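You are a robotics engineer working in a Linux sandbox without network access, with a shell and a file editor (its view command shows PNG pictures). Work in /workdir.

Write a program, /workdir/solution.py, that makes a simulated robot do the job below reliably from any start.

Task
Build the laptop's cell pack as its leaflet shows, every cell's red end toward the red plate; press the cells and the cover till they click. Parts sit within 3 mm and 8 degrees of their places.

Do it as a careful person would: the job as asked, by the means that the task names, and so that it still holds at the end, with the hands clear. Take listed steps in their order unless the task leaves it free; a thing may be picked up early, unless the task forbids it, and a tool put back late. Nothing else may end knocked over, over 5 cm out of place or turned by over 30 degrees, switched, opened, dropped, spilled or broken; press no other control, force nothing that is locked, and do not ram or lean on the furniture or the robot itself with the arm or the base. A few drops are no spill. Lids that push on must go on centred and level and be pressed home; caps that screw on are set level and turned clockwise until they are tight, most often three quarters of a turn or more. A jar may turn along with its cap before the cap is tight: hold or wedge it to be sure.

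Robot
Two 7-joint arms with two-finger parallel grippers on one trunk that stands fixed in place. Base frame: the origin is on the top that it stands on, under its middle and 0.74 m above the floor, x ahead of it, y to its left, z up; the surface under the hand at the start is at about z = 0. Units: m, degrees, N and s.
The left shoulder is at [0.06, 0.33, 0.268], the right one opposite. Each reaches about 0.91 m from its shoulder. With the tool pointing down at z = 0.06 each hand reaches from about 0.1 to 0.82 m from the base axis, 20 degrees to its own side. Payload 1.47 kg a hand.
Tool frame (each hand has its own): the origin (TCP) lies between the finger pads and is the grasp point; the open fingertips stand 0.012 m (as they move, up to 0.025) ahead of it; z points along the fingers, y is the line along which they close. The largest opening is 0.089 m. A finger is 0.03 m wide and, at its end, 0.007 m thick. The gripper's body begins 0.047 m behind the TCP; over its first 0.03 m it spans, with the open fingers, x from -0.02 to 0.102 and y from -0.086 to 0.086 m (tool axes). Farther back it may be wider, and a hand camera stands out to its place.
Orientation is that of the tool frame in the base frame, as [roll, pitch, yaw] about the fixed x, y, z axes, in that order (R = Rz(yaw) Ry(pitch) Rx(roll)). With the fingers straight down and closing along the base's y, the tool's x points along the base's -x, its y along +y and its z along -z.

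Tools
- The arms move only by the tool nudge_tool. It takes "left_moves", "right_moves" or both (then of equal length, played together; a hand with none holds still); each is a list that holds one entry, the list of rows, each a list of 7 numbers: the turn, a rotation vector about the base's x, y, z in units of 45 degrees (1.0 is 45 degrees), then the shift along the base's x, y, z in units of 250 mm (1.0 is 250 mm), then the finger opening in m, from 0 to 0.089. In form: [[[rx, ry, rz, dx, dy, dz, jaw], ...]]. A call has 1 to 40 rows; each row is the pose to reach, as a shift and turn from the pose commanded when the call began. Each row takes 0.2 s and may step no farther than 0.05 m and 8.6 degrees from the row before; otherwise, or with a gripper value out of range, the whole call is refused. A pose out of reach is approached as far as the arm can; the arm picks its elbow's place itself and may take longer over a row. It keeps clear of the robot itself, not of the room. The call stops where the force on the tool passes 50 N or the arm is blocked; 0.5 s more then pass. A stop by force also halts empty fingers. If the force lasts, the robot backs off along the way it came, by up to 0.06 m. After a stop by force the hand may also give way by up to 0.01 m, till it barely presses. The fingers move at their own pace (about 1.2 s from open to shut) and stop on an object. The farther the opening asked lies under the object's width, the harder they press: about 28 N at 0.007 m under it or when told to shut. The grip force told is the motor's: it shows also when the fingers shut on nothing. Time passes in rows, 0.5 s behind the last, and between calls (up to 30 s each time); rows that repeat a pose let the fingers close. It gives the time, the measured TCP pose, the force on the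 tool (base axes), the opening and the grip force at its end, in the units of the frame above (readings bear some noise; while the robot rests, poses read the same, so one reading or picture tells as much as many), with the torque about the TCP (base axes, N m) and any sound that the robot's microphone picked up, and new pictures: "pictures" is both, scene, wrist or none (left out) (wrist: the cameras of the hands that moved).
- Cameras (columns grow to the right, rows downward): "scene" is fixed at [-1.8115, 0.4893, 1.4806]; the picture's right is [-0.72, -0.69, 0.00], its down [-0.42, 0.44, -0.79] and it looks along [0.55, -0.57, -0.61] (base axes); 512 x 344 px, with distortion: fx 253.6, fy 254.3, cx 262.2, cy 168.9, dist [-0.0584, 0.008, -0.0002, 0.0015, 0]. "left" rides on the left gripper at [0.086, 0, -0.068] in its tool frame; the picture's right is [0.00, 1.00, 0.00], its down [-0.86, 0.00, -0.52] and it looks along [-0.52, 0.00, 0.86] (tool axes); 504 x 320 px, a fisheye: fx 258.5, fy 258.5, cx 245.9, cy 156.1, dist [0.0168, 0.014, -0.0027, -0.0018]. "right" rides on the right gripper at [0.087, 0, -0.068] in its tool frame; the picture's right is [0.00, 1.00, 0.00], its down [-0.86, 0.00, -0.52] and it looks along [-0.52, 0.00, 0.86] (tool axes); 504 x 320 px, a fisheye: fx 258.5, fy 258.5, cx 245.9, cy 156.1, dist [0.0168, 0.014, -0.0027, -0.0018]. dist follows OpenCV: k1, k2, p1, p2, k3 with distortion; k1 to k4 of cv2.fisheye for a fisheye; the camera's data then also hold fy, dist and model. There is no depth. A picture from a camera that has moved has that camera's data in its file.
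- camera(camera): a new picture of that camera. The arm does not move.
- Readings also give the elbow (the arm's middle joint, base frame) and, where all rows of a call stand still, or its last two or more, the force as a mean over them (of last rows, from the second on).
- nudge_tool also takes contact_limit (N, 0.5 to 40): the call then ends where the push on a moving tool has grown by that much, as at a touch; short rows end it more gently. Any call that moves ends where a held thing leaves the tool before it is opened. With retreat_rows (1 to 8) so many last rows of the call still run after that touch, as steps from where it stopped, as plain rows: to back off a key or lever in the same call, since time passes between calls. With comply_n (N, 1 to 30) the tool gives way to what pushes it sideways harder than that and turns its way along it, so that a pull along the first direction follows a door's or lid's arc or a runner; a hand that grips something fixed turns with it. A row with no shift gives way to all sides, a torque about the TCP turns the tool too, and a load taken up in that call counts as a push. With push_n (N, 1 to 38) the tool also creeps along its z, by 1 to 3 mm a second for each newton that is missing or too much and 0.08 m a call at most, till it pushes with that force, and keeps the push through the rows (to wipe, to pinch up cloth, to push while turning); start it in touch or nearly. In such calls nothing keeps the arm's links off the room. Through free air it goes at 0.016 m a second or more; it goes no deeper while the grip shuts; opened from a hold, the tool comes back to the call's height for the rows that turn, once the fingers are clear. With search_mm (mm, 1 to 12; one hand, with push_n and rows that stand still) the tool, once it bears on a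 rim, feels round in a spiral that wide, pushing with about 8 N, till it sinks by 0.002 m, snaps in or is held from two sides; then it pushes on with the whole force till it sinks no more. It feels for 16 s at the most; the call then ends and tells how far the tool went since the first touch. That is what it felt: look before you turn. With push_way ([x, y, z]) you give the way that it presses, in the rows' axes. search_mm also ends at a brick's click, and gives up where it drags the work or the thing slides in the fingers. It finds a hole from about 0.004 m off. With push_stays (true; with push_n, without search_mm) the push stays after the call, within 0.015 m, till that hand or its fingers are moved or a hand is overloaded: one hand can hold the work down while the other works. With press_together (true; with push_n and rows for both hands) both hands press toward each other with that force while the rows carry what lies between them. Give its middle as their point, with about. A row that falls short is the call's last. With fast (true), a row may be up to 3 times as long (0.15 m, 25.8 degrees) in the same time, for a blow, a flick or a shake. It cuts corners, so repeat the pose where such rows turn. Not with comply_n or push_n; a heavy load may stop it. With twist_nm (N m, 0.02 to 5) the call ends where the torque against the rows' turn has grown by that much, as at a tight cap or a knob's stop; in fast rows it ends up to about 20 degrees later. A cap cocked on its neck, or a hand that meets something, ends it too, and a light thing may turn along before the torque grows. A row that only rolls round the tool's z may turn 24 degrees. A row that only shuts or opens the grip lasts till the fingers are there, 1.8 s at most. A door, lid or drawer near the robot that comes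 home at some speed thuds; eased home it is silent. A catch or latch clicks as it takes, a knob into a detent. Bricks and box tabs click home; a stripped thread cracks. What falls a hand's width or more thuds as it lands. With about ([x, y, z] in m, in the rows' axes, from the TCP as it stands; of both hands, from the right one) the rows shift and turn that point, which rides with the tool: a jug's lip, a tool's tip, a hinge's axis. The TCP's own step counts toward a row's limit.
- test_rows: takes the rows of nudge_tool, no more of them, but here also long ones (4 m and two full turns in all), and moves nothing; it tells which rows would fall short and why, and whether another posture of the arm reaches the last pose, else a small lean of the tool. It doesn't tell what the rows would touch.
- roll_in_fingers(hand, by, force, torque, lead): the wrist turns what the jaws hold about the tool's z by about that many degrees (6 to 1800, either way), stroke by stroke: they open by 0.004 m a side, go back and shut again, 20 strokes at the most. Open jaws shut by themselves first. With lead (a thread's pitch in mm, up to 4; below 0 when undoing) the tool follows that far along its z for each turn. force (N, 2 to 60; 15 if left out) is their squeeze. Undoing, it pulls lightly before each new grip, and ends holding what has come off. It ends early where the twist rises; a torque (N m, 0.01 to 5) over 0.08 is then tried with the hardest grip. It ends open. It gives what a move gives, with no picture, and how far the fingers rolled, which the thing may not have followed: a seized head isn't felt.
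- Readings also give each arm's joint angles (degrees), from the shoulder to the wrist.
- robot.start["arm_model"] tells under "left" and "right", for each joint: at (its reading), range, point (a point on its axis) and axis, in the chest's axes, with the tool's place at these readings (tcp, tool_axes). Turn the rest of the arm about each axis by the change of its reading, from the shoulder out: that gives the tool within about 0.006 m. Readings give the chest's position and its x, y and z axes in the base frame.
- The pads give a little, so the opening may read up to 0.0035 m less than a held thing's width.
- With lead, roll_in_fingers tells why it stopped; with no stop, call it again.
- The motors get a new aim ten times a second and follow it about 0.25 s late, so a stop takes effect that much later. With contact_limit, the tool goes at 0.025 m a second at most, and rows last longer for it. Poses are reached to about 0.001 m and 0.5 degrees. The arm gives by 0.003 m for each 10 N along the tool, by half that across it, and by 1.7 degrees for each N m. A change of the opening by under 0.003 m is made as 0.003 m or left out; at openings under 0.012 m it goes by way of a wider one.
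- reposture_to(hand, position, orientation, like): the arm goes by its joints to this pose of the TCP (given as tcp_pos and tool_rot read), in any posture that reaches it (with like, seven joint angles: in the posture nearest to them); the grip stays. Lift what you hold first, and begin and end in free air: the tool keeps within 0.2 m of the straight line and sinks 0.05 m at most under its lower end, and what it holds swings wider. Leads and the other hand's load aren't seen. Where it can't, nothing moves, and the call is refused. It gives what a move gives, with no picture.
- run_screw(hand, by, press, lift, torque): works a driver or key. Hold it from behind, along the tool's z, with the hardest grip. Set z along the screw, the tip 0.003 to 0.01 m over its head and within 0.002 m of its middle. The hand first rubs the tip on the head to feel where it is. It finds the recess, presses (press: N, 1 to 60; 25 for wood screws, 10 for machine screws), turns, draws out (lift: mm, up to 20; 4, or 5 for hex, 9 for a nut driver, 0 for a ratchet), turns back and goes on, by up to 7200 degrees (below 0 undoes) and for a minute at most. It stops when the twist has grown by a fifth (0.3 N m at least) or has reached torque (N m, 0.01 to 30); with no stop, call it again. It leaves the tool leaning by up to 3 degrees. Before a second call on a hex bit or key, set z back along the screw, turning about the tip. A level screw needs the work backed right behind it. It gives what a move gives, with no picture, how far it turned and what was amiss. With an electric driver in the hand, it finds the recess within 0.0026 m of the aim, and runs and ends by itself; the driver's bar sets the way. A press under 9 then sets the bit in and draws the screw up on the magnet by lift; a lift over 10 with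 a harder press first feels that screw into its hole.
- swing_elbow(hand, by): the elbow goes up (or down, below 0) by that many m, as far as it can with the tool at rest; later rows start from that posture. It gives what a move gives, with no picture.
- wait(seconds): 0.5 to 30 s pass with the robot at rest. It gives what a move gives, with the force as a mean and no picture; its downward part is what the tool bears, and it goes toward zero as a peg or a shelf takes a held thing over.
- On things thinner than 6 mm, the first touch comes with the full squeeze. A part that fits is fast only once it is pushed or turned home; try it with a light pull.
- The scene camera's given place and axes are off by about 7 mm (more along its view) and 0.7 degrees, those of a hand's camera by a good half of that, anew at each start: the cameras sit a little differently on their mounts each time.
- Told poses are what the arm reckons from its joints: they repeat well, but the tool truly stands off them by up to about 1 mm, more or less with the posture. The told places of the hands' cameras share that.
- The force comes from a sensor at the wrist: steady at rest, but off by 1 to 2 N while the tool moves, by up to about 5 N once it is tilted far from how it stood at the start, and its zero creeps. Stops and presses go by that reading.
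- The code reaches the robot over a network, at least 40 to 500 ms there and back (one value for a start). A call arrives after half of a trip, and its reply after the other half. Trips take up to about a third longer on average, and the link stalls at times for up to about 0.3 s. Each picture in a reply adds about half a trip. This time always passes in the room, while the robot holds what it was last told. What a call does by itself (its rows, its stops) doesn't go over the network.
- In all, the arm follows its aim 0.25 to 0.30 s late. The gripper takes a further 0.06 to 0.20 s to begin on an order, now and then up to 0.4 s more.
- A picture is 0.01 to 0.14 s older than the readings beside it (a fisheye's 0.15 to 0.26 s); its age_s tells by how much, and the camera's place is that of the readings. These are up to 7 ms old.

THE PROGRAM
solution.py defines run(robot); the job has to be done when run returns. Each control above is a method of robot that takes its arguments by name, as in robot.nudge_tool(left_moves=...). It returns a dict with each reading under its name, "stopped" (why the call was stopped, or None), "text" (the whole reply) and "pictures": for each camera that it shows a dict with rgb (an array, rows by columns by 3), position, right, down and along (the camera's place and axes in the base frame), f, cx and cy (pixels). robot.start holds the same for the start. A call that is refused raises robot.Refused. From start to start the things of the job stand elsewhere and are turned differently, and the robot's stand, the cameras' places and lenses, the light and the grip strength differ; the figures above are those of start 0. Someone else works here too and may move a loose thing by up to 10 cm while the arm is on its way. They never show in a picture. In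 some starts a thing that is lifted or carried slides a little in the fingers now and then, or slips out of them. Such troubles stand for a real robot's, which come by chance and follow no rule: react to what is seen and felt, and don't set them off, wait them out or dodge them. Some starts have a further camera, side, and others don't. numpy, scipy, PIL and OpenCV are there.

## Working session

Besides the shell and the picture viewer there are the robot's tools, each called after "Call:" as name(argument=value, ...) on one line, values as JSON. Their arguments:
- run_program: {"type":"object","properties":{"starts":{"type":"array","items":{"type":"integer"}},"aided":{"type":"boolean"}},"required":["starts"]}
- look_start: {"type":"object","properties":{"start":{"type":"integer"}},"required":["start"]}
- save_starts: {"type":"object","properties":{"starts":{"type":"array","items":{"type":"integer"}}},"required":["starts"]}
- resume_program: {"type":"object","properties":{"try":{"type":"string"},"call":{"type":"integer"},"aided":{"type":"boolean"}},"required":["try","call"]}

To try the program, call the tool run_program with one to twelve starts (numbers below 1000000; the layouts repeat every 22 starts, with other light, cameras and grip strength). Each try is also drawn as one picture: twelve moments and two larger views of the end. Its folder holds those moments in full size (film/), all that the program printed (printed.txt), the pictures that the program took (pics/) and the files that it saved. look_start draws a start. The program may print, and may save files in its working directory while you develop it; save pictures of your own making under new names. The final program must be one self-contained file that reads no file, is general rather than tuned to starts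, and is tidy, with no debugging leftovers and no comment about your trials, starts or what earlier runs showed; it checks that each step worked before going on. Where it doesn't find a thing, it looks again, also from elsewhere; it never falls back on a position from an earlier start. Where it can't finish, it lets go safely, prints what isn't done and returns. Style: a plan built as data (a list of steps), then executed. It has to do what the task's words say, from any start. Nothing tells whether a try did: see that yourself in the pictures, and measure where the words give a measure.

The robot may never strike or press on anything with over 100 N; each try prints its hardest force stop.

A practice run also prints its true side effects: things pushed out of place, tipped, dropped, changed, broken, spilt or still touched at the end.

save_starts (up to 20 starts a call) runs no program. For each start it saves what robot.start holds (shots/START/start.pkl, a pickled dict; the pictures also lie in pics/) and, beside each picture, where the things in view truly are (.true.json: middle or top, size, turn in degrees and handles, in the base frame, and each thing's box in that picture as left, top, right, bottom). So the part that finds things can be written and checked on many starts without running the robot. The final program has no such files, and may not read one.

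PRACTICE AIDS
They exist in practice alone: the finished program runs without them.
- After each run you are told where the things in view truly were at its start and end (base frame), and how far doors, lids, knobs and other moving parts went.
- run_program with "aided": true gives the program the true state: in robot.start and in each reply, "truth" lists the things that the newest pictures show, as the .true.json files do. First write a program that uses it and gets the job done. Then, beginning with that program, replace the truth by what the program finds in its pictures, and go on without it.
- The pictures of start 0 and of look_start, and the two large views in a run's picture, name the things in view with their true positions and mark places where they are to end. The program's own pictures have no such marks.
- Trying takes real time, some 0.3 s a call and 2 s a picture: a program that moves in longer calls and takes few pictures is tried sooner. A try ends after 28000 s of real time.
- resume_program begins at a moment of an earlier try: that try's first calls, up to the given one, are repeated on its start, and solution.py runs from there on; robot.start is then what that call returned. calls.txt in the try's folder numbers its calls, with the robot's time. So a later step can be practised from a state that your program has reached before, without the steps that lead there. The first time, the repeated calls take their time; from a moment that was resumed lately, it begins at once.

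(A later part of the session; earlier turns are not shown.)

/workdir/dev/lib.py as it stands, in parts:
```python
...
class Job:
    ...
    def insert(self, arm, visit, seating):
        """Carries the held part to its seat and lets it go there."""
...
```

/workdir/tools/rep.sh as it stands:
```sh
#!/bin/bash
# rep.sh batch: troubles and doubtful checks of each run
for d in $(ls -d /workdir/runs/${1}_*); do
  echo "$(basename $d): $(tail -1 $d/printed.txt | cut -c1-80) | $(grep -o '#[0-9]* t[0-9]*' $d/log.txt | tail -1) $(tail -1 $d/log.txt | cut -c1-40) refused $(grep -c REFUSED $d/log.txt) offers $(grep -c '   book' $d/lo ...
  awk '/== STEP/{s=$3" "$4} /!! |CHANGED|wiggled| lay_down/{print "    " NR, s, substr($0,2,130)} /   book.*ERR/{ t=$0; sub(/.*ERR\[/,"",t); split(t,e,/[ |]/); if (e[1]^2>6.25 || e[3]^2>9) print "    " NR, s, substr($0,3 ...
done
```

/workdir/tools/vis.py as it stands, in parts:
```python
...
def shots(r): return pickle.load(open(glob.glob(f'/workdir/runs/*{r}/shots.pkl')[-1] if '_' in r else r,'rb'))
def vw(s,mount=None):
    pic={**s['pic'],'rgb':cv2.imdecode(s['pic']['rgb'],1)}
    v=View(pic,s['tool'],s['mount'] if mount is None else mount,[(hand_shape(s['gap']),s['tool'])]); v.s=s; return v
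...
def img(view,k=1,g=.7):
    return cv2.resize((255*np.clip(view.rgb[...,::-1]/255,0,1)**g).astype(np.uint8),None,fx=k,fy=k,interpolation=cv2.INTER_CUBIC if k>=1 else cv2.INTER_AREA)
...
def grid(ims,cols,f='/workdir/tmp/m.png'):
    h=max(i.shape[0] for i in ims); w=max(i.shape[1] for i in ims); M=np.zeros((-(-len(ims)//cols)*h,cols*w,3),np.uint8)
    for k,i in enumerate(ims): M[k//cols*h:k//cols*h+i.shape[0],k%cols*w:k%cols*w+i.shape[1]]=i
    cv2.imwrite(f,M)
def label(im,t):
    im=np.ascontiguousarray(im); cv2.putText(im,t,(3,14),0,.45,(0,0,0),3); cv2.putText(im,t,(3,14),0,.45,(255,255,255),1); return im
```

```bash
cd /workdir && sed -i 's/|wiggled| lay_down/|wiggled| lay_down| shove| upend/' tools/rep.sh && tools/rep.sh 037 70 | grep -v 'STOP\|has slipped' | cut -c1-140
```

```text
037_start18: Not done: guard board | #1127 t2380 cpu 458 refused 1 offers 7
    80 red plate ! DROP red plate 3 (316.4 299.5 143.8|7.7)
    104 red plate ! stray red plate lying (251.3 287.0 12.9|134.4) t1 raw z13.3 ERR[-0.74  1.05 -0.07] tilt90
    121 red plate ! move : the right hand was stopped in row 2 (right hand): the held thing left the tool; the commanded pose is now the 
    141 red plate ! stray red plate lying (255.8 289.8 12.5|-39.7) t0 raw z13.5 ERR[-0.18 -0.16 -0.53] tilt90
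    156 red plate upend
    162 red plate lay_down
    187 red plate ! stray red plate standing (443.7 110.8 8.9|89.7) t0 raw z8.3 ERR[-0.27 -0.18 -0.08] tilt0
    243 black plate ! DROP black plate 2 (265.1 435.5 93.7|-0.3)
    265 black plate ! stray black plate lying (275.6 451.5 2.1|-0.2) t3 raw z2.3 ERR[-0.37  0.51  0.08] tilt90
    280 black plate lay_down
    302 black plate ! stray black plate lying (443.4 276.0 1.7|88.6) t1 raw z2.3 ERR[-0.57 -0.01 -0.3 ] tilt90
    318 black plate upend
    324 black plate lay_down
    349 black plate ! stray black plate standing (443.8 276.8 9.1|-91.2) t2 raw z9.6 ERR[-0.2  -0.23  0.06] tilt180
    420 first white ! DROP first white plate 1 (337.5 353.8 105.2|7.4)
    442 first white ! stray white plate lying (311.1 344.8 14.8|-34.7) t34 raw z15.5 ERR[-0.92 -0.18  0.78] tilt75
    457 first white ! leeway 0.005
    458 first white lay_down
    480 first white ! stray white plate lying (444.0 277.2 1.8|89.0) t2 raw z2.9 ERR[-0.02  0.22 -0.19] tilt90
    496 first white ! move : the left hand falls short
    500 first white upend
    506 first white lay_down
    531 first white ! stray white plate lying (578.2 213.5 6.0|101.7) t4 raw z6.0 ERR[134.25 -61.48  -2.96] tilt180
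    554 first white ! take : the white plate is not where it was
    556 first white ! move : the left hand falls short
    638 second white ! stray white plate standing (443.4 274.2 13.1|-91.5) t15 raw z13.1 ERR[-0.57 -0.82  4.06] tilt180
    659 second white ! stray white plate standing (440.8 274.1 8.8|-91.8) t24 raw z10.6 ERR[-3.23 -0.92 -0.25] tilt180
    660 second white ! take : the white plate is not where it was
    676 second white ! DROP second white plate 0 (445.1 261.2 95.8|88.6)
    696 second white ! stray white plate standing (443.3 271.7 8.8|-91.4) t18 raw z11.5 ERR[-2.7  -0.32 -0.16] tilt180
    718 second white ! stray white plate standing (445.1 272.7 9.0|-91.6) t7 raw z11.7 ERR[-0.86  0.67  0.01] tilt180
    719 second white ! take : the white plate is not where it was
    788 guard board ! DROP guard board 2 (283.5 324.6 76.3|89.7)
    813 guard board ! stray guard board lying (310.0 324.7 6.5|-91.3) t36 raw z7.1 ERR[-3.03 -1.29  5.47] tilt90
    815 guard board shove
    838 guard board ! stray guard board lying (310.5 325.3 6.4|-91.3) t36 raw z7.6 ERR[-2.52 -0.71  5.37] tilt90
    839 guard board ! fetch : the guard board could not be taken where it was
    842 guard board shove
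    866 guard board ! stray guard board lying (311.1 350.1 6.5|-92.1) t39 raw z7.4 ERR[-2.91 -0.93  5.45] tilt90
    867 guard board ! fetch : the guard board could not be taken where it was
    870 guard board shove
    894 guard board ! stray guard board lying (311.7 350.3 6.4|-92.0) t39 raw z7.1 ERR[-2.34 -0.72  5.42] tilt90
    895 guard board ! fetch : the guard board could not be taken where it was
    898 guard board shove
    922 guard board ! stray guard board lying (311.3 351.8 6.6|-92.1) t40 raw z7.4 ERR[-2.68  0.79  5.57] tilt90
    923 guard board ! fetch : the guard board could not be taken where it was
    926 guard board shove
    950 guard board ! stray guard board lying (311.6 350.0 6.2|-92.0) t36 raw z6.8 ERR[-2.42 -0.99  5.18] tilt90
    951 guard board ! fetch : the guard board could not be taken where it was
    954 guard board shove
    978 guard board ! stray guard board lying (311.3 351.9 6.4|-92.1) t38 raw z7.3 ERR[-2.67  0.95  5.39] tilt90
    979 guard board ! fetch : the guard board could not be taken where it was
    982 guard board shove
    1006 guard board ! stray guard board lying (311.6 350.2 6.4|-92.0) t38 raw z7.2 ERR[-2.44 -0.81  5.42] tilt90
    1007 guard board ! fetch : the guard board could not be taken where it was
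    1010 guard board shove
    1034 guard board ! stray guard board lying (311.5 351.4 6.7|-92.1) t41 raw z7.3 ERR[-2.52  0.35  5.68] tilt90
    1035 guard board ! fetch : the guard board could not be taken where it was
    1038 guard board shove
    1062 guard board ! stray guard board lying (311.4 350.4 6.6|-92.0) t40 raw z7.4 ERR[-2.59 -0.58  5.6 ] tilt90
    1063 guard board ! fetch : the guard board could not be taken where it was
    1066 guard board shove
    1090 guard board ! stray guard board lying (311.4 352.0 6.4|-92.1) t38 raw z7.4 ERR[-2.63  1.02  5.39] tilt90
037_start19: Not done: black plate, first white plate, second white plate, guard board | #507 t954 cpu 96 refused 0 offers 11
    80 red plate ! DROP red plate 0 (367.7 145.1 89.4|-4.9)
    102 red plate ! stray red plate lying (395.1 138.0 8.8|18.7) t23 raw z7.6 ERR[0.09 0.03 0.78] tilt107
    117 red plate lay_down
    139 red plate ! stray red plate lying (444.1 -33.5 1.6|90.8) t1 raw z1.6 ERR[-0.86 -0.46 -0.4 ] tilt90
    155 red plate upend
    161 red plate lay_down
    185 red plate ! stray red plate standing (444.1 -32.6 8.9|91.5) t2 raw z8.7 ERR[-0.91 -0.59 -0.13] tilt0
    238 black plate ! DROP black plate 3 (275.8 -13.0 109.4|-179.5)
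    270 black plate ! stray black plate lying (364.1 58.1 6.2|-4.5) t12 raw z3.3 ERR[90.11 76.14 -1.77] tilt24
    295 black plate ! stray black plate standing (272.9 -18.7 8.5|-178.4) t27 raw z8.8 ERR[-1.09 -0.67  0.49] tilt24
    296 black plate ! take : the black plate is not where it was
    308 black plate ! take : the fingers do not get down beside the black plate
    320 black plate ! take : the fingers do not get down beside the black plate
    398 black plate ! insert : the black plate does not go in
    446 black plate ! press_home : the black plate does not lie in its seat
    466 black plate ! take : the black plate is not between the fingers
    482 black plate ! take : the black plate is not between the fingers
    505 black plate ! take : the black plate is not where it was
    525 black plate ! take : the black plate is not where it was
    545 black plate ! take : the black plate is not where it was
    565 black plate ! take : the black plate is not where it was
    585 black plate ! take : the black plate is not where it was
    605 black plate ! take : the black plate is not where it was
    625 black plate ! take : the black plate is not where it was
    645 black plate ! take : the black plate is not where it was
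    665 black plate ! take : the black plate is not where it was
    685 black plate ! take : the black plate is not where it was
    705 black plate ! take : the black plate is not where it was
    725 black plate ! take : the black plate is not where it was
    748 black plate ! take : the black plate is not where it was
    768 black plate ! take : the black plate is not where it was
    788 black plate ! take : the black plate is not where it was
    808 black plate ! take : the black plate is not where it was
    828 black plate ! take : the black plate is not where it was
    848 black plate ! take : the black plate is not where it was
    868 black plate ! take : the black plate is not where it was
    888 black plate ! take : the black plate is not where it was
    908 black plate ! take : the black plate is not where it was
    928 black plate ! take : the black plate is not where it was
037_start20: The pack is built. | #652 t1293 cpu 154 refused 3 offers 5
    77 red plate ! DROP red plate 1 (334.1 -61.6 108.0|-11.2)
    99 red plate ! stray red plate standing (262.1 -49.7 17.8|165.6) t25 raw z17.1 ERR[0.06 0.25 0.78] tilt24
    113 red plate ! move : the left hand was stopped in row 4 (left hand): the held thing left the tool; the commanded pose is now the me
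    132 red plate ! stray red plate standing (263.4 -50.6 17.3|164.6) t23 raw z16.6 ERR[-0.63  0.39  0.34] tilt23
    183 black plate ! DROP black plate 1 (334.0 48.6 110.2|-9.2)
    207 black plate ! stray black plate lying (301.1 39.3 1.7|82.8) t2 raw z1.4 ERR[ 0.08  0.33 -0.26] tilt90
    209 black plate shove
    234 black plate ! stray black plate lying (304.3 63.7 1.8|81.1) t2 raw z1.3 ERR[-0.65 -0.28 -0.2 ] tilt90
    235 black plate ! fetch : the black plate could not be taken where it was
    251 black plate lay_down
    273 black plate ! stray black plate lying (484.5 39.5 1.6|71.6) t1 raw z1.5 ERR[-0.5  -0.45 -0.43] tilt90
    289 black plate upend
    295 black plate ! travel : the left arm was stopped on its way: stopped (left hand): the held thing left the tool; the commanded pose i
    313 black plate ! stray black plate lying (376.4 327.1 1.4|30.9) t0 raw z1.4 ERR[-0.57  0.1  -0.55] tilt90
    328 black plate upend
    335 black plate lay_down
    360 black plate ! stray black plate standing (486.3 38.8 8.8|71.8) t0 raw z8.5 
    412 first white ! DROP first white plate 3 (258.9 -85.2 106.6|165.6)
    433 first white ! stray white plate lying (251.4 -94.9 9.1|-13.1) t18 raw z9.5 ERR[-0.63  0.15  0.15] tilt91
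    448 first white lay_down
    471 first white ! stray white plate lying (274.4 -130.7 1.5|67.0) t1 raw z2.2 ERR[-0.63  0.29 -0.49] tilt90
    487 first white upend
    490 first white ! travel : the left arm was stopped on its way: stopped (left hand): the held thing left the tool; the commanded pose i
    508 first white ! stray white plate lying (312.4 -45.6 12.8|8.9) t29 raw z13.4 ERR[-0.64 -0.59 -0.16] tilt90
    522 first white lay_down
    544 first white ! stray white plate lying (485.6 39.5 1.7|-108.3) t2 raw z2.2 ERR[-0.35 -0.51 -0.3 ] tilt90
    560 first white upend
    568 first white lay_down
    592 first white ! stray white plate standing (486.4 39.9 8.8|-108.2) t0 raw z8.7 ERR[-0.58 -0.1  -0.17] tilt0
    644 second white ! DROP second white plate 1 (425.8 184.9 112.1|-0.4)
    665 second white ! stray white plate standing (450.6 188.6 12.8|177.0) t17 raw z14.1 ERR[-0.36  2.59 -1.16] tilt0
    688 second white ! stray white plate standing (450.2 186.3 12.9|177.0) t1 raw z13.4 ERR[-0.75  0.3  -1.13] tilt0
    689 second white ! take : the white plate is not where it was
    753 guard board ! DROP guard board 3 (280.5 -138.8 110.0|76.6)
    773 guard board ! stray guard board lying (287.8 -142.2 1.2|-103.2) t0 raw z0.8 ERR[-0.19 -0.16  0.15] tilt90
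    788 guard board upend
    792 guard board ! travel : the right arm was stopped on its way: stopped (right hand): the held thing left the tool; the commanded pose
    810 guard board ! stray guard board lying (411.7 -371.0 1.1|38.6) t0 raw z1.6 ERR[0.65 0.01 0.09] tilt90
    825 guard board upend
    832 guard board lay_down
    858 guard board ! stray guard board standing (128.2 -24.0 9.0|71.7) t0 raw z9.2 ERR[-0.79  0.    0.02] tilt0
    875 guard board ! move : the right hand was stopped in row 2 (right hand): the held thing left the tool; the commanded pose is now the 
    897 guard board ! stray guard board standing (126.1 -23.8 9.0|71.7) t0 raw z9.4 ERR[-0.87  0.17  0.02] tilt0
037_start21: The pack is built. | #1196 t2513 cpu 288 refused 3 offers 26
    77 red plate ! DROP red plate 1 (367.0 183.4 111.3|-22.2)
    99 red plate ! stray red plate lying (334.0 198.1 1.6|96.7) t0 raw z1.7 ERR[-0.01  1.12 -0.42] tilt90
    117 red plate lay_down
    139 red plate ! stray red plate lying (318.6 -6.5 1.6|-77.8) t1 raw z1.7 ERR[ 0.64  0.49 -0.42] tilt90
    155 red plate upend
    161 red plate lay_down
    187 red plate ! stray red plate standing (318.4 -6.0 8.9|102.2) t1 raw z8.5 ERR[ 1.38  0.04 -0.12] tilt180
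    242 black plate ! DROP black plate 3 (310.5 -121.9 114.0|-141.7)
    267 black plate ! stray black plate standing (368.8 -245.9 13.6|86.1) t3 raw z11.9 ERR[  53.76 -126.86    4.55] tilt0
    291 black plate  book black plate ERR[57.9 44.9 37.8|-25.6] tilt0
    297 black plate  book black plate ERR[58.1 44.4 36.7|-25.6] tilt0
    303 black plate  book black plate ERR[58.9 44.3 37.7|-25.6] tilt0
    309 black plate  book black plate ERR[57.2 44.8 37.4|-25.6] tilt0
    315 black plate  book black plate ERR[57.9 44.9 37.5|-25.6] tilt0
    321 black plate  book black plate ERR[58.4 43.3 37.3|-25.7] tilt0
    327 black plate  book black plate ERR[60.2 45.0 37.9|-25.7] tilt0
    333 black plate  book black plate ERR[55.9 44.3 37.2|-25.7] tilt0
    339 black plate  book black plate ERR[58.9 47.0 37.6|-25.7] tilt0
    343 black plate ! insert : the black plate does not go in
    353 black plate  book black plate ERR[-57.2 -44.8 36.9|154.4] tilt0
    359 black plate  book black plate ERR[-57.9 -44.8 37.2|154.4] tilt0
    365 black plate  book black plate ERR[-56.5 -45.5 36.8|154.5] tilt0
    371 black plate  book black plate ERR[-58.2 -44.1 37.3|154.5] tilt0
    377 black plate  book black plate ERR[-58.0 -44.2 37.1|154.4] tilt0
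    383 black plate  book black plate ERR[-57.8 -46.0 37.2|154.4] tilt0
    389 black plate  book black plate ERR[-55.1 -45.0 37.1|154.4] tilt0
    395 black plate  book black plate ERR[-59.6 -45.6 36.9|154.4] tilt0
    401 black plate  book black plate ERR[-56.9 -43.3 37.3|154.4] tilt0
    405 black plate ! insert : the black plate does not go in
    409 black plate lay_down
    434 black plate ! stray black plate standing (317.7 -121.7 8.8|37.6) t20 raw z6.4 ERR[ 2.69 -2.7  -0.21] tilt0
    461 black plate ! stray black plate standing (315.4 -118.0 8.8|-142.5) t1 raw z8.7 ERR[ 0.37  0.99 -0.17] tilt0
    462 black plate ! take : the black plate is not where it was
    513 first white ! DROP first white plate 0 (379.4 129.9 98.1|-1.7)
    534 first white ! stray white plate standing (372.5 121.1 13.1|-3.2) t5 raw z12.8 ERR[-0.53  0.12 -0.94] tilt0
    551 first white ! travel : the left arm was stopped on its way: stopped (left hand): the held thing left the tool; the commanded pose i
    570 first white ! stray white plate standing (341.3 64.9 8.9|-52.4) t10 raw z11.1 ERR[-0.68 -1.05 -0.06] tilt0
    594 first white ! stray white plate standing (342.0 66.6 8.9|-53.0) t0 raw z8.6 ERR[-0.03  0.63 -0.13] tilt0
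    595 first white ! take : the white plate is not where it was
    653 second white ! travel : the left arm was stopped on its way: stopped (left hand): the held thing left the tool; the commanded pose i
    671 second white ! stray white plate lying (374.6 193.2 5.7|-163.8) t1 raw z7.4 ERR[-0.36  0.2  -1.32] tilt90
    686 second white lay_down
    707 second white ! stray white plate lying (313.2 14.3 3.9|102.7) t17 raw z3.9 ERR[0.19 1.25 0.88] tilt76
    719 second white ! take : the fingers do not get down beside the white plate
    731 second white ! take : the fingers do not get down beside the white plate
    745 second white ! take : the fingers do not get down beside the white plate
    748 second white shove
    771 second white ! stray white plate lying (322.5 -9.1 2.7|101.8) t8 raw z3.5 ERR[ 0.51 -0.06 -0.3 ] tilt80
    772 second white ! fetch : the white plate could not be taken where it was
    784 second white ! take : the fingers do not get down beside the white plate
    796 second white ! take : the fingers do not get down beside the white plate
    809 second white ! take : the fingers do not get down beside the white plate
    812 second white shove
    835 second white ! stray white plate lying (319.1 15.7 1.7|-78.6) t2 raw z2.2 ERR[ 0.05  0.71 -0.27] tilt90
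    836 second white ! fetch : the white plate could not be taken where it was
    848 second white ! take : the fingers do not get down beside the white plate
    860 second white ! take : the fingers do not get down beside the white plate
    873 second white ! take : the fingers do not get down beside the white plate
    876 second white shove
    899 second white ! stray white plate lying (303.5 12.0 1.8|-78.7) t2 raw z2.1 ERR[ 0.52 -0.01 -0.24] tilt90
    900 second white ! fetch : the white plate could not be taken where it was
    912 second white ! take : the fingers do not get down beside the white plate
    924 second white ! take : the fingers do not get down beside the white plate
    937 second white ! take : the fingers do not get down beside the white plate
    940 second white shove
```

```bash
cd /workdir && sed -n '490,497p;554,557p' runs/037_start18/log.txt | cut -c1-160; grep -B6 -A1 'STOP [0-9]* .*passed its limit' runs/037_start21/log.txt runs/037_start18/log.txt -h | cut -c1-170; sed -n '238,545p' runs/037_start19/log.txt | grep -v '^  #\|track shell\|book' | cut -c1-175
```

```text
  #349 t676 nud l d[ -0.09  -0.08 -12.05] r0.0 n1 -> [443.3 276.4  44.5] g25.1 F[ 0.  -0.3 -0.1]  
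  #350 t680 nud l d[  0.02   0.   -22.  ] r0.0 n15 lim2 -> [443.8 276.2  25.4] g25.1 F[ 0.3 -0.1 -0.1]  STOP stopped in row 15 (left hand): the force on the too
  #351 t681 nud l d[ 0.   0.  -5.4] r0.0 n5 -> [444.2 276.2  25.2] g25.9 F[-4.6  0.8 12.4]  
  #352 t683 nud l d[0. 0. 0.] r0.0 n1 -> [445.4 276.2  25.1] g17.5 F[-0.5  0.   0.6]  STOP stopped in row 1 (left hand): the held thing left the tool; the comma
!! STOP 352 stopped in row 1 (left hand): the held thing left the tool; the commanded pose is now the measured one
  #353 t684 nud l d[ 1.6  0.  20.1] r0.1 n5 -> [447.6 275.9  45.4] g17.5 F[ 0.4  0.  -0.1]  
!! TROUBLE in move : the left hand falls short
  #354 t685 nud l d[0. 0. 0.] r0.0 n1 -> [447.6 275.8  45.2] g17.5 F[ 0.4  0.1 -0.1]  
!! TROUBLE in take : the white plate is not where it was
  #397 t764 nud l d[ 0.   0.  12.9] r0.0 n1 -> [601.1 190.6  97.4] g88.8 F[-2.1 -0.2 -0.3]  
!! TROUBLE in move : the left hand falls short
== STEP first white plate cpu 119
  #665 t1426 rep l J[ 53   3  -2 140 -12  65 -52] off 1 -> [272.  125.1  81.2] g2.7 F[ 1.   0.3 -0.5]  
  #666 t1428 rep l J[ 52   1  -1 140   0  39 -27] off 3 -> [318.1  15.   94.5] g2.7 F[ 0.6  0.7 -0.9]  
  #667 t1429 nud l d[  0.   0. -45.] r0.0 n2 -> [317.8  15.   49.4] g2.7 F[ 1.   0.4 -0.3]  
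  #668 t1432 nud l d[  0.   0. -27.] r0.0 n9 lim3 -> [318.1  14.5  24.7] g2.7 F[ 1.   0.4 -0.1]  STOP stopped in row 9 (left hand): the force on the tool changed by as mu
  #669 t1433 nud l d[0. 0. 0.] r0.0 n1 -> [317.9  14.3  25.2] g12.8 F[-0.1 -0.1  1.2]  
  #670 t1434 nud l d[0. 0. 0.] r0.0 n1 -> [318.9  15.9  24.8] g2.7 F[-0.3 -0.5  1.3]  STOP stopped in row 1 (left hand): the force on the tool passed its limit at 70 N (t
!! STOP 670 stopped in row 1 (left hand): the force on the tool passed its limit at 70 N (the readings are from after the stop); the commanded pose is now the measured on
  #671 t1436 nud l d[0. 0. 0.] r0.0 n1 -> [319.4  16.1  25.3] g12.8 F[2.  1.1 0.9]  
--
== STEP guard board cpu 447
 shove
  #1108 t2343 rep l J[ 39 -53 -63 163 -54  62 -70] off 1 -> [314.2 413.4  95. ] g88.8 F[ 0.1 -0.1  0.1]  
  #1109 t2345 nud l d[0. 0. 0.] r0.0 n1 -> [314.2 413.2  94.8] g0.0 F[0.3 0.  0.1]  
  #1110 t2346 nud l d[  0.   0. -50.] r0.0 n2 -> [314.  413.8  44.3] g0.0 F[ 0.1  0.1 -0.3]  
  #1111 t2348 nud l d[  0.   0. -22.] r0.0 n15 lim2 -> [313.7 412.8  36.2] g0.0 F[ 0.7 -0.1  1.3]  STOP stopped in row 8 (left hand): the force on the tool passed its lim
!! STOP 1111 stopped in row 8 (left hand): the force on the tool passed its limit at 50 N (the readings are from after the stop); the commanded pose is now the measured o
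  #1112 t2349 nud l d[ 0.   0.  -1.2] r0.0 n3 -> [313.8 412.8  36.2] g0.0 F[-0.5 -0.1  3.8]  
!! DROP black plate 3 (275.8 -13.0 109.4|-179.5)
!! TROUBLE in advance : the black plate has slipped out
 recover
   strays [47, 48, 49] 0.29 m0.89 (393.5 107.3 4.4|-93.6) t39 | 0.28 m0.68 (362.0 54.7 8.6|-4.9) t33 | 0.23 m0.67 (351.8 44.3 10.5|-5.6) t32 
   strays [47, 48, 49, 50, 51] 0.15 m0.66 (391.2 131.1 10.1|84.8) t28 | 0.14 m0.65 (388.6 101.4 10.1|85.2) t28 | 0.14 m0.64 (388.8 103.6 10.1|-94.8) t28 
   strays [47, 48, 49, 52, 53] 0.16 m0.58 (350.0 58.8 1.1|-5.9) t87 | 0.15 m0.59 (358.0 43.1 10.6|-4.6) t37 | 0.15 m0.58 (358.6 43.0 10.6|-4.6) t37 
   strays [47, 48, 49, 54, 55] 0.19 m0.62 (364.1 58.1 3.3|-4.5) t78 | 0.16 m0.62 (386.1 72.8 10.0|85.1) t29 | 0.16 m0.62 (386.1 72.8 10.0|85.1) t29 
   track cover True (348.6 -94.2 10.0|-88.7) p-0.0 ERR[1.2 -2.4 0.0|-0.7] tilt0 1.00
   track plate rack True (363.1 124.8 0.0|85.0) p-0.0 ERR[-0.2 -0.1 0.0|179.0] tilt0 0.93
!! stray black plate lying (364.1 58.1 6.2|-4.5) t12 raw z3.3 ERR[90.11 76.14 -1.77] tilt24
== STEP black plate cpu 65
 take black plate (364.1 58.1 6.2|-4.5) left grasp (-0.4 -11.5 23.1|-90.0) lean 12 -1 open 55 cost 5.5 0.4 []
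   track black plate False (364.1 58.1 6.2|-4.5) p1.1 ERR[83.9 81.2 -17.1|-6.5] tilt24 0.41
   track black plate False (364.1 58.1 6.2|-4.5) p1.1 ERR[83.9 81.2 -17.1|-6.5] tilt24 0.41
 recover
   strays [57, 58, 59] 0.22 m0.65 (272.7 -17.4 8.5|1.5) t19 | 0.18 m0.61 (393.2 157.1 13.0|-95.1) t25 | 0.18 m0.61 (393.2 157.1 13.0|-95.1) t25 
   strays [57, 58, 59, 60, 61] 0.21 m0.58 (272.9 -18.7 8.8|1.6) t27 
   track cover True (350.2 -94.5 10.0|-88.6) p-0.0 ERR[1.4 -0.8 0.0|-0.6] tilt0 0.99
   track cell rest True (258.2 100.0 0.0|89.4) p-0.0 ERR[0.0 -0.2 0.0|179.4] tilt0 1.00
!! stray black plate standing (272.9 -18.7 8.5|-178.4) t27 raw z8.8 ERR[-1.09 -0.67  0.49] tilt24
!! TROUBLE in take : the black plate is not where it was
== STEP black plate cpu 72
 take black plate (272.9 -18.7 8.5|-178.4) left grasp (0.0 -8.4 25.2|180.0) lean -0 26 open 18 cost 3.5 0.3 ['0.4']
   track black plate True (272.9 -19.1 8.3|-178.7) p-0.2 ERR[1.2 0.9 0.7|179.3] tilt24 0.54
   track black plate True (272.9 -19.0 8.3|-178.8) p-0.2 ERR[1.1 0.8 0.7|179.2] tilt24 0.52
!! TROUBLE in take : the fingers do not get down beside the black plate
== STEP black plate cpu 73
 take black plate (272.9 -19.0 8.3|-178.8) left grasp (0.0 -8.4 25.2|-0.0) lean -0 -26 open 18 cost 3.8 0.9 ['0.4']
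   track black plate True (273.1 -18.7 8.4|-177.6) p0.3 ERR[1.0 0.4 0.7|-179.6] tilt24 0.65
   track black plate True (273.1 -18.7 8.4|-177.6) p0.3 ERR[0.9 0.4 0.7|-179.6] tilt24 0.66
!! TROUBLE in take : the fingers do not get down beside the black plate
== STEP black plate cpu 73
 take black plate (273.1 -18.7 8.4|-177.6) right grasp (0.0 -8.4 25.2|180.0) lean -0 26 open 18 cost 3.7 1.8 ['0.5']
   track black plate True (273.0 -19.3 8.1|-178.2) p0.1 ERR[1.0 1.1 0.7|179.8] tilt24 0.58
   track black plate True (272.8 -19.6 8.0|-178.2) p0.0 ERR[1.2 1.4 0.7|179.8] tilt24 0.55
 insert
!! TROUBLE in insert : the black plate does not go in
== STEP black plate cpu 76
 insert
 press_home
   over right (-103.5 -2.0 44.6|90.0) lean 0
 recover
   strays [82, 83, 84] 0.25 m0.84 (298.7 55.5 5.7|-91.2) t10 | 0.24 m0.93 (298.8 82.2 6.1|-89.7) t9 | 0.19 m0.87 (357.2 43.9 9.6|-5.1) t38 
   strays [82, 83, 84, 85, 86]  
   strays [82, 83, 84, 87, 88]  
   strays [82, 83, 84, 89, 90] 0.11 m0.63 (365.7 56.7 3.6|-4.3) t81 
!! TROUBLE in press_home : the black plate does not lie in its seat
== STEP black plate cpu 80
   track plate rack True (363.2 124.2 0.0|85.5) p-0.0 ERR[-0.8 -0.3 0.0|179.5] tilt0 0.98
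   racked [('white plate', '(-60.0 0.0 13.8|90.0)'), ('black plate', '(-20.0 0.0 13.8|90.0)'), ('black plate', '(20.0 0.0 13.8|90.0)'), ('white plate', '(60.0 0.0 13.8|90.0)')
 take black plate (361.6 104.2 13.8|175.5) right grasp (0.0 0.0 27.2|-0.0) lean -0 0 open 18 cost 0.0 0.3 ['0.7']
   track plate rack True (363.4 124.6 0.0|85.5) p-0.0 ERR[-0.4 -0.5 0.0|179.5] tilt0 0.98
   track black plate True (362.4 104.7 13.8|175.2) p-0.0 ERR[-92.1 -139.8 4.8|173.2] tilt21 0.53
   track plate rack True (363.5 124.4 0.0|85.5) p-0.0 ERR[-0.6 -0.5 0.0|179.5] tilt0 0.98
   track black plate True (362.8 104.6 13.8|175.5) p-0.0 ERR[-93.1 -139.3 4.8|173.5] tilt21 0.51
!! TROUBLE in take : the black plate is not between the fingers
== STEP black plate cpu 81
 take black plate (365.1 144.3 13.8|175.5) right grasp (0.0 0.0 27.2|-0.0) lean -0 0 open 18 cost 0.0 0.2 ['0.7']
   track plate rack True (363.4 124.2 0.0|85.5) p-0.0 ERR[-0.8 -0.4 0.0|179.5] tilt0 0.97
   track black plate True (367.8 144.1 13.8|175.7) p-0.0 ERR[-95.6 -178.8 4.8|173.7] tilt21 0.62
   track plate rack True (363.4 124.1 0.0|85.5) p-0.0 ERR[-0.8 -0.5 0.0|179.5] tilt0 0.96
   track black plate True (368.1 144.0 13.8|175.7) p-0.0 ERR[-96.0 -178.8 4.8|173.7] tilt21 0.60
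!! TROUBLE in take : the black plate is not between the fingers
== STEP black plate cpu 81
 take black plate (362.7 104.3 13.8|175.5) left grasp (0.0 0.0 27.2|180.0) lean -0 0 open 18 cost 0.0 1.2 ['0.4']
   track plate rack True (363.0 124.5 0.0|85.1) p-0.0 ERR[-0.5 -0.0 0.0|179.1] tilt0 0.98
   track black plate True (362.2 104.4 13.8|175.5) p-0.0 ERR[-92.4 -139.2 4.8|173.5] tilt21 0.48
   track plate rack True (363.0 124.5 0.0|85.1) p-0.0 ERR[-0.5 -0.1 0.0|179.1] tilt0 0.97
   track black plate False (362.2 104.4 13.8|175.4) p-0.0 ERR[-92.4 -139.2 4.8|173.4] tilt21 0.45
   track plate rack True (363.1 124.4 0.0|85.0) p-0.0 ERR[-0.6 -0.2 0.0|179.0] tilt0 0.96
   track black plate False (362.3 104.3 13.8|175.4) p-0.0 ERR[-92.3 -139.2 4.8|173.4] tilt21 0.41
 recover
 search
   register plate rack ['(362.4 124.6 0.0|85.0)'] 
!! TROUBLE in take : the black plate is not where it was
== STEP black plate cpu 82
   track plate rack True (362.5 124.5 0.0|85.0) p-0.0 ERR[-0.5 0.4 0.0|179.0] tilt0 0.98
   racked [('white plate', '(-60.0 0.0 13.8|90.0)'), ('black plate', '(-20.0 0.0 13.8|90.0)'), ('black plate', '(20.0 0.0 13.8|90.0)'), ('white plate', '(60.0 0.0 13.8|90.0)')
 take black plate (360.8 104.6 13.8|175.0) left grasp (0.0 0.0 27.2|180.0) lean -0 0 open 18 cost 0.0 0.2 ['0.4']
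   track plate rack True (362.9 124.6 0.0|85.2) p-0.0 ERR[-0.5 0.1 0.0|179.2] tilt0 0.99
   track black plate False (361.2 104.6 13.8|175.2) p-0.0 ERR[-90.9 -139.7 4.8|173.2] tilt21 0.39
   track plate rack True (362.9 124.6 0.0|85.2) p-0.0 ERR[-0.5 0.1 0.0|179.2] tilt0 0.99
   track black plate False (361.2 104.6 13.8|175.2) p-0.0 ERR[-90.9 -139.7 4.8|173.2] tilt21 0.39
 recover
 search
   register plate rack ['(362.4 124.5 0.0|85.0)'] 
!! TROUBLE in take : the black plate is not where it was
== STEP black plate cpu 83
   track plate rack True (362.3 124.5 0.0|84.9) p-0.0 ERR[-0.5 0.7 0.0|178.9] tilt0 0.98
   racked [('white plate', '(-60.0 0.0 13.8|90.0)'), ('black plate', '(-20.0 0.0 13.8|90.0)'), ('black plate', '(20.0 0.0 13.8|90.0)'), ('white plate', '(60.0 0.0 13.8|90.0)')
 take black plate (360.5 104.6 13.8|174.9) left grasp (0.0 0.0 27.2|180.0) lean -0 0 open 18 cost 0.0 0.2 ['0.4']
   track plate rack True (363.0 124.5 0.0|85.0) p-0.0 ERR[-0.5 -0.1 0.0|179.0] tilt0 0.97
   track black plate False (361.3 104.6 13.8|175.0) p-0.0 ERR[-90.3 -140.1 4.8|173.0] tilt21 0.42
   track plate rack True (363.0 124.5 0.0|85.0) p-0.0 ERR[-0.5 -0.1 0.0|179.0] tilt0 0.97
   track black plate False (361.3 104.6 13.8|175.0) p-0.0 ERR[-90.3 -140.1 4.8|173.0] tilt21 0.42
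 recover
 search
   register plate rack ['(362.0 124.4 0.0|85.1)'] 
!! TROUBLE in take : the black plate is not where it was
```

```bash
cd /workdir && sed -n '326,345p;398,425p' runs/037_start19/log.txt | cut -c1-150; python - <<'EOF'
import sys; sys.path.insert(0,'tools')
from vis import *
S=shots('037_start19')
ims=[label(img(vw(S[k]))[::-1,::-1],str(k)) for k in (47,49,60,82,83,84)]
S=shots('037_start18'); n=[k for k,s in enumerate(S) if s['tag']=='guard board' and 'stray' in s][1]
ims+=[label(img(vw(S[k]))[::-1,::-1],str(k)) for k in (n-3,n-1,n)]
grid(ims,3)
EOF
```

```text
  #225 t493 rep r J[ 46 -23 -19 118 -14  80  23] off 1 -> [ 432.4 -213.2  359.1] g88.9 F[ 0.1  0.1 -0.1]  
  #226 t495 rep r J[ 53  -7   2 147   0  40  53] off 1 -> [272.7 -23.2 104.8] g88.9 F[ 0.1  0.  -0.1]  
  #227 t497 nud r d[0. 0. 0.] r0.0 n1 -> [272.8 -23.5 104.6] g17.6 F[ 0.1 -0.2 -0.2]  
  #228 t498 nud r d[0. 0. 0.] r0.0 n1 PIC66 -> [272.9 -23.5 104.7] g17.6 F[ 0.  -0.1 -0.1]  
   track black plate True (273.0 -19.3 8.1|-178.2) p0.1 ERR[1.0 1.1 0.7|179.8] tilt24 0.58
  #229 t499 nud r d[ -0.    -0.52 -38.29] r0.6 n4 PIC67 -> [273.2 -23.8  66.6] g17.6 F[-0.1 -0.3  0.2]  
   track black plate True (272.8 -19.6 8.0|-178.2) p0.0 ERR[1.2 1.4 0.7|179.8] tilt24 0.55
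  #230 t501 nud r d[ -0.15  -0.25 -12.14] r0.0 n1 -> [273.1 -23.3  54.2] g17.6 F[-0.3  0.2  0.2]  
  #231 t504 nud r d[  0.   0. -20.] r0.0 n7 lim4 -> [273.4 -23.   36.6] g18.0 F[-0.2 -0.4  0.6]  STOP stopped in row 7 (right hand): the force on the 
  #232 t505 nud r d[0. 0. 0.] r0.0 n1 -> [273.5 -22.9  36.8] g3.2 F[-0.1  0.1  0.6]  
  #233 t507 nud r d[ 0.1  0.1 15.2] r0.0 n4 -> [273.1 -22.9  51.7] g3.2 F[-0.2 -0.2 -0.4]  
  #234 t508 nud r d[-0.55 -0.67 52.41] r0.2 n2 -> [272.4 -24.  104.2] g3.2 F[-0.1  0.2  0.1]  
 insert
  #235 t512 rep r J[  63   -9   -6  148   -1   41 -124] off 5 -> [258.1 -24.5 110.5] g3.2 F[ 0.1  0.4 -0.1]  
  #236 t514 nud r d[0. 0. 0.] r0.0 n1 PIC68 -> [258.2 -24.5 110.5] g3.2 F[ 0.1  0.4 -0.1]  
   track shell True (265.3 -130.3 0.0|-88.0) p-0.0 ERR[0.3 0.3 0.0|0.0] tilt0 0.89
  #237 t515 nud r d[  0.67  -1.78 -35.  ] r0.4 n4 PIC69 -> [259.  -27.2  75.3] g3.2 F[ 0.  -0.1 -0.1]  
   track shell True (265.3 -130.4 0.0|-87.9) p-0.0 ERR[0.4 0.3 0.0|0.1] tilt0 0.87
   book black plate ERR[1.7 1.8 -0.5|-179.8] tilt23
  #238 t517 nud r d[ -0.11  -0.11 -14.5 ] r0.1 n3 -> [259.2 -27.3  60.5] g3.2 F[0.1 0.2 0.2]  
!! TROUBLE in insert : the black plate does not go in
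  #274 t578 nud r d[0. 0. 0.] r0.0 n1 -> [256.7 -30.9  74.9] g3.2 F[-0.3  0.3 -0.3]  
  #275 t579 nud r d[ 0.   0.  25.1] r0.0 n1 -> [257.2 -31.3  99.9] g3.2 F[-0.2 -0.2 -0.1]  
== STEP black plate cpu 76
 insert
  #276 t583 rep r J[ 44 -10  13 149   3  41  53] off 2 -> [259.  -28.2 110.6] g3.2 F[ 0.  -0.1 -0.3]  
  #277 t584 nud r d[0. 0. 0.] r0.0 n1 PIC79 -> [259.  -28.3 110.5] g3.2 F[-0.2 -0.1 -0.4]  
   track shell True (263.0 -131.6 0.0|-88.2) p-0.0 ERR[0.6 -0.0 0.0|-0.2] tilt0 0.94
  #278 t586 nud r d[ -0.23   0.34 -35.  ] r0.0 n4 PIC80 -> [258.2 -28.1  75.5] g3.2 F[-0.2  0.1 -0.3]  
   track shell True (262.7 -132.0 0.0|-88.3) p-0.0 ERR[0.9 -0.4 0.0|-0.3] tilt0 0.92
   book black plate ERR[1.5 2.1 0.7|179.7] tilt14
  #279 t588 nud r d[ -0.2   -0.31 -14.5 ] r0.1 n3 -> [258.5 -28.7  60.9] g3.2 F[-0.3  0.1 -0.2]  
  #280 t592 nud r d[  0.    0.  -22.5] r0.0 n16 lim3 -> [258.5 -29.1  38.7] g3.2 F[-0.4 -0.2 -0.1]  
  #281 t593 nud r d[0. 0. 0.] r0.0 n1 -> [258.5 -29.   38.8] g13.0 F[-0.2 -0.3 -0.2]  
  #282 t594 nud r d[ 0.  0. 15.] r0.0 n3 -> [258.8 -28.3  53.3] g13.0 F[-0.3  0.  -0.5]  
 press_home
   over right (-103.5 -2.0 44.6|90.0) lean 0
  #283 t596 nud r d[-0.57 -0.02 21.49] r0.3 n3 PIC81 -> [257.7 -28.7  74.9] g13.0 F[-0.2 -0.1 -0.3]  
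   track shell True (262.9 -136.4 0.0|-88.3) p-0.0 ERR[0.4 -0.1 0.0|-0.3] tilt0 0.95
  #284 t597 nud r d[ 0.25 -4.44 -5.  ] r0.0 n1 -> [257.8 -32.7  69.4] g13.0 F[-0.1  0.   0.1]  
  #285 t598 nud r d[0. 0. 0.] r0.0 n1 -> [257.7 -32.8  69.4] g0.0 F[0.  0.  0.2]  
  #286 t602 nud r d[  0.   0. -29.] r0.0 n15 lim3 -> [257.9 -32.5  40.8] g0.0 F[-0.4  0.1  0.8]  
  #287 t604 nud r d[ 0.12  0.5  10.2 ] r0.2 n3 -> [258.1 -32.1  51.2] g0.0 F[-0.3  0.  -0.1]  
  #288 t605 nud r d[ 0.   0.  48.8] r0.0 n2 -> [257.6 -32.4 100.1] g0.0 F[-0.1 -0.1 -0.1]  
 recover
  #289 t607 rep r J[ 45 -14  12 147   4  47  -8] off 0 -> [258.5 -29.1 140.2] g0.0 F[-0.1 -0.1 -0.5]  
  #290 t609 nud r d[0. 0. 0.] r0.0 n1 -> [258.4 -28.9 140.1] g88.6 F[-0.3 -0.1 -0.4]  
  #291 t610 nud r d[0. 0. 0.] r0.0 n1 PIC82 -> [258.4 -28.9 140.1] g88.6 F[-0.2  0.1 -0.3]  
```

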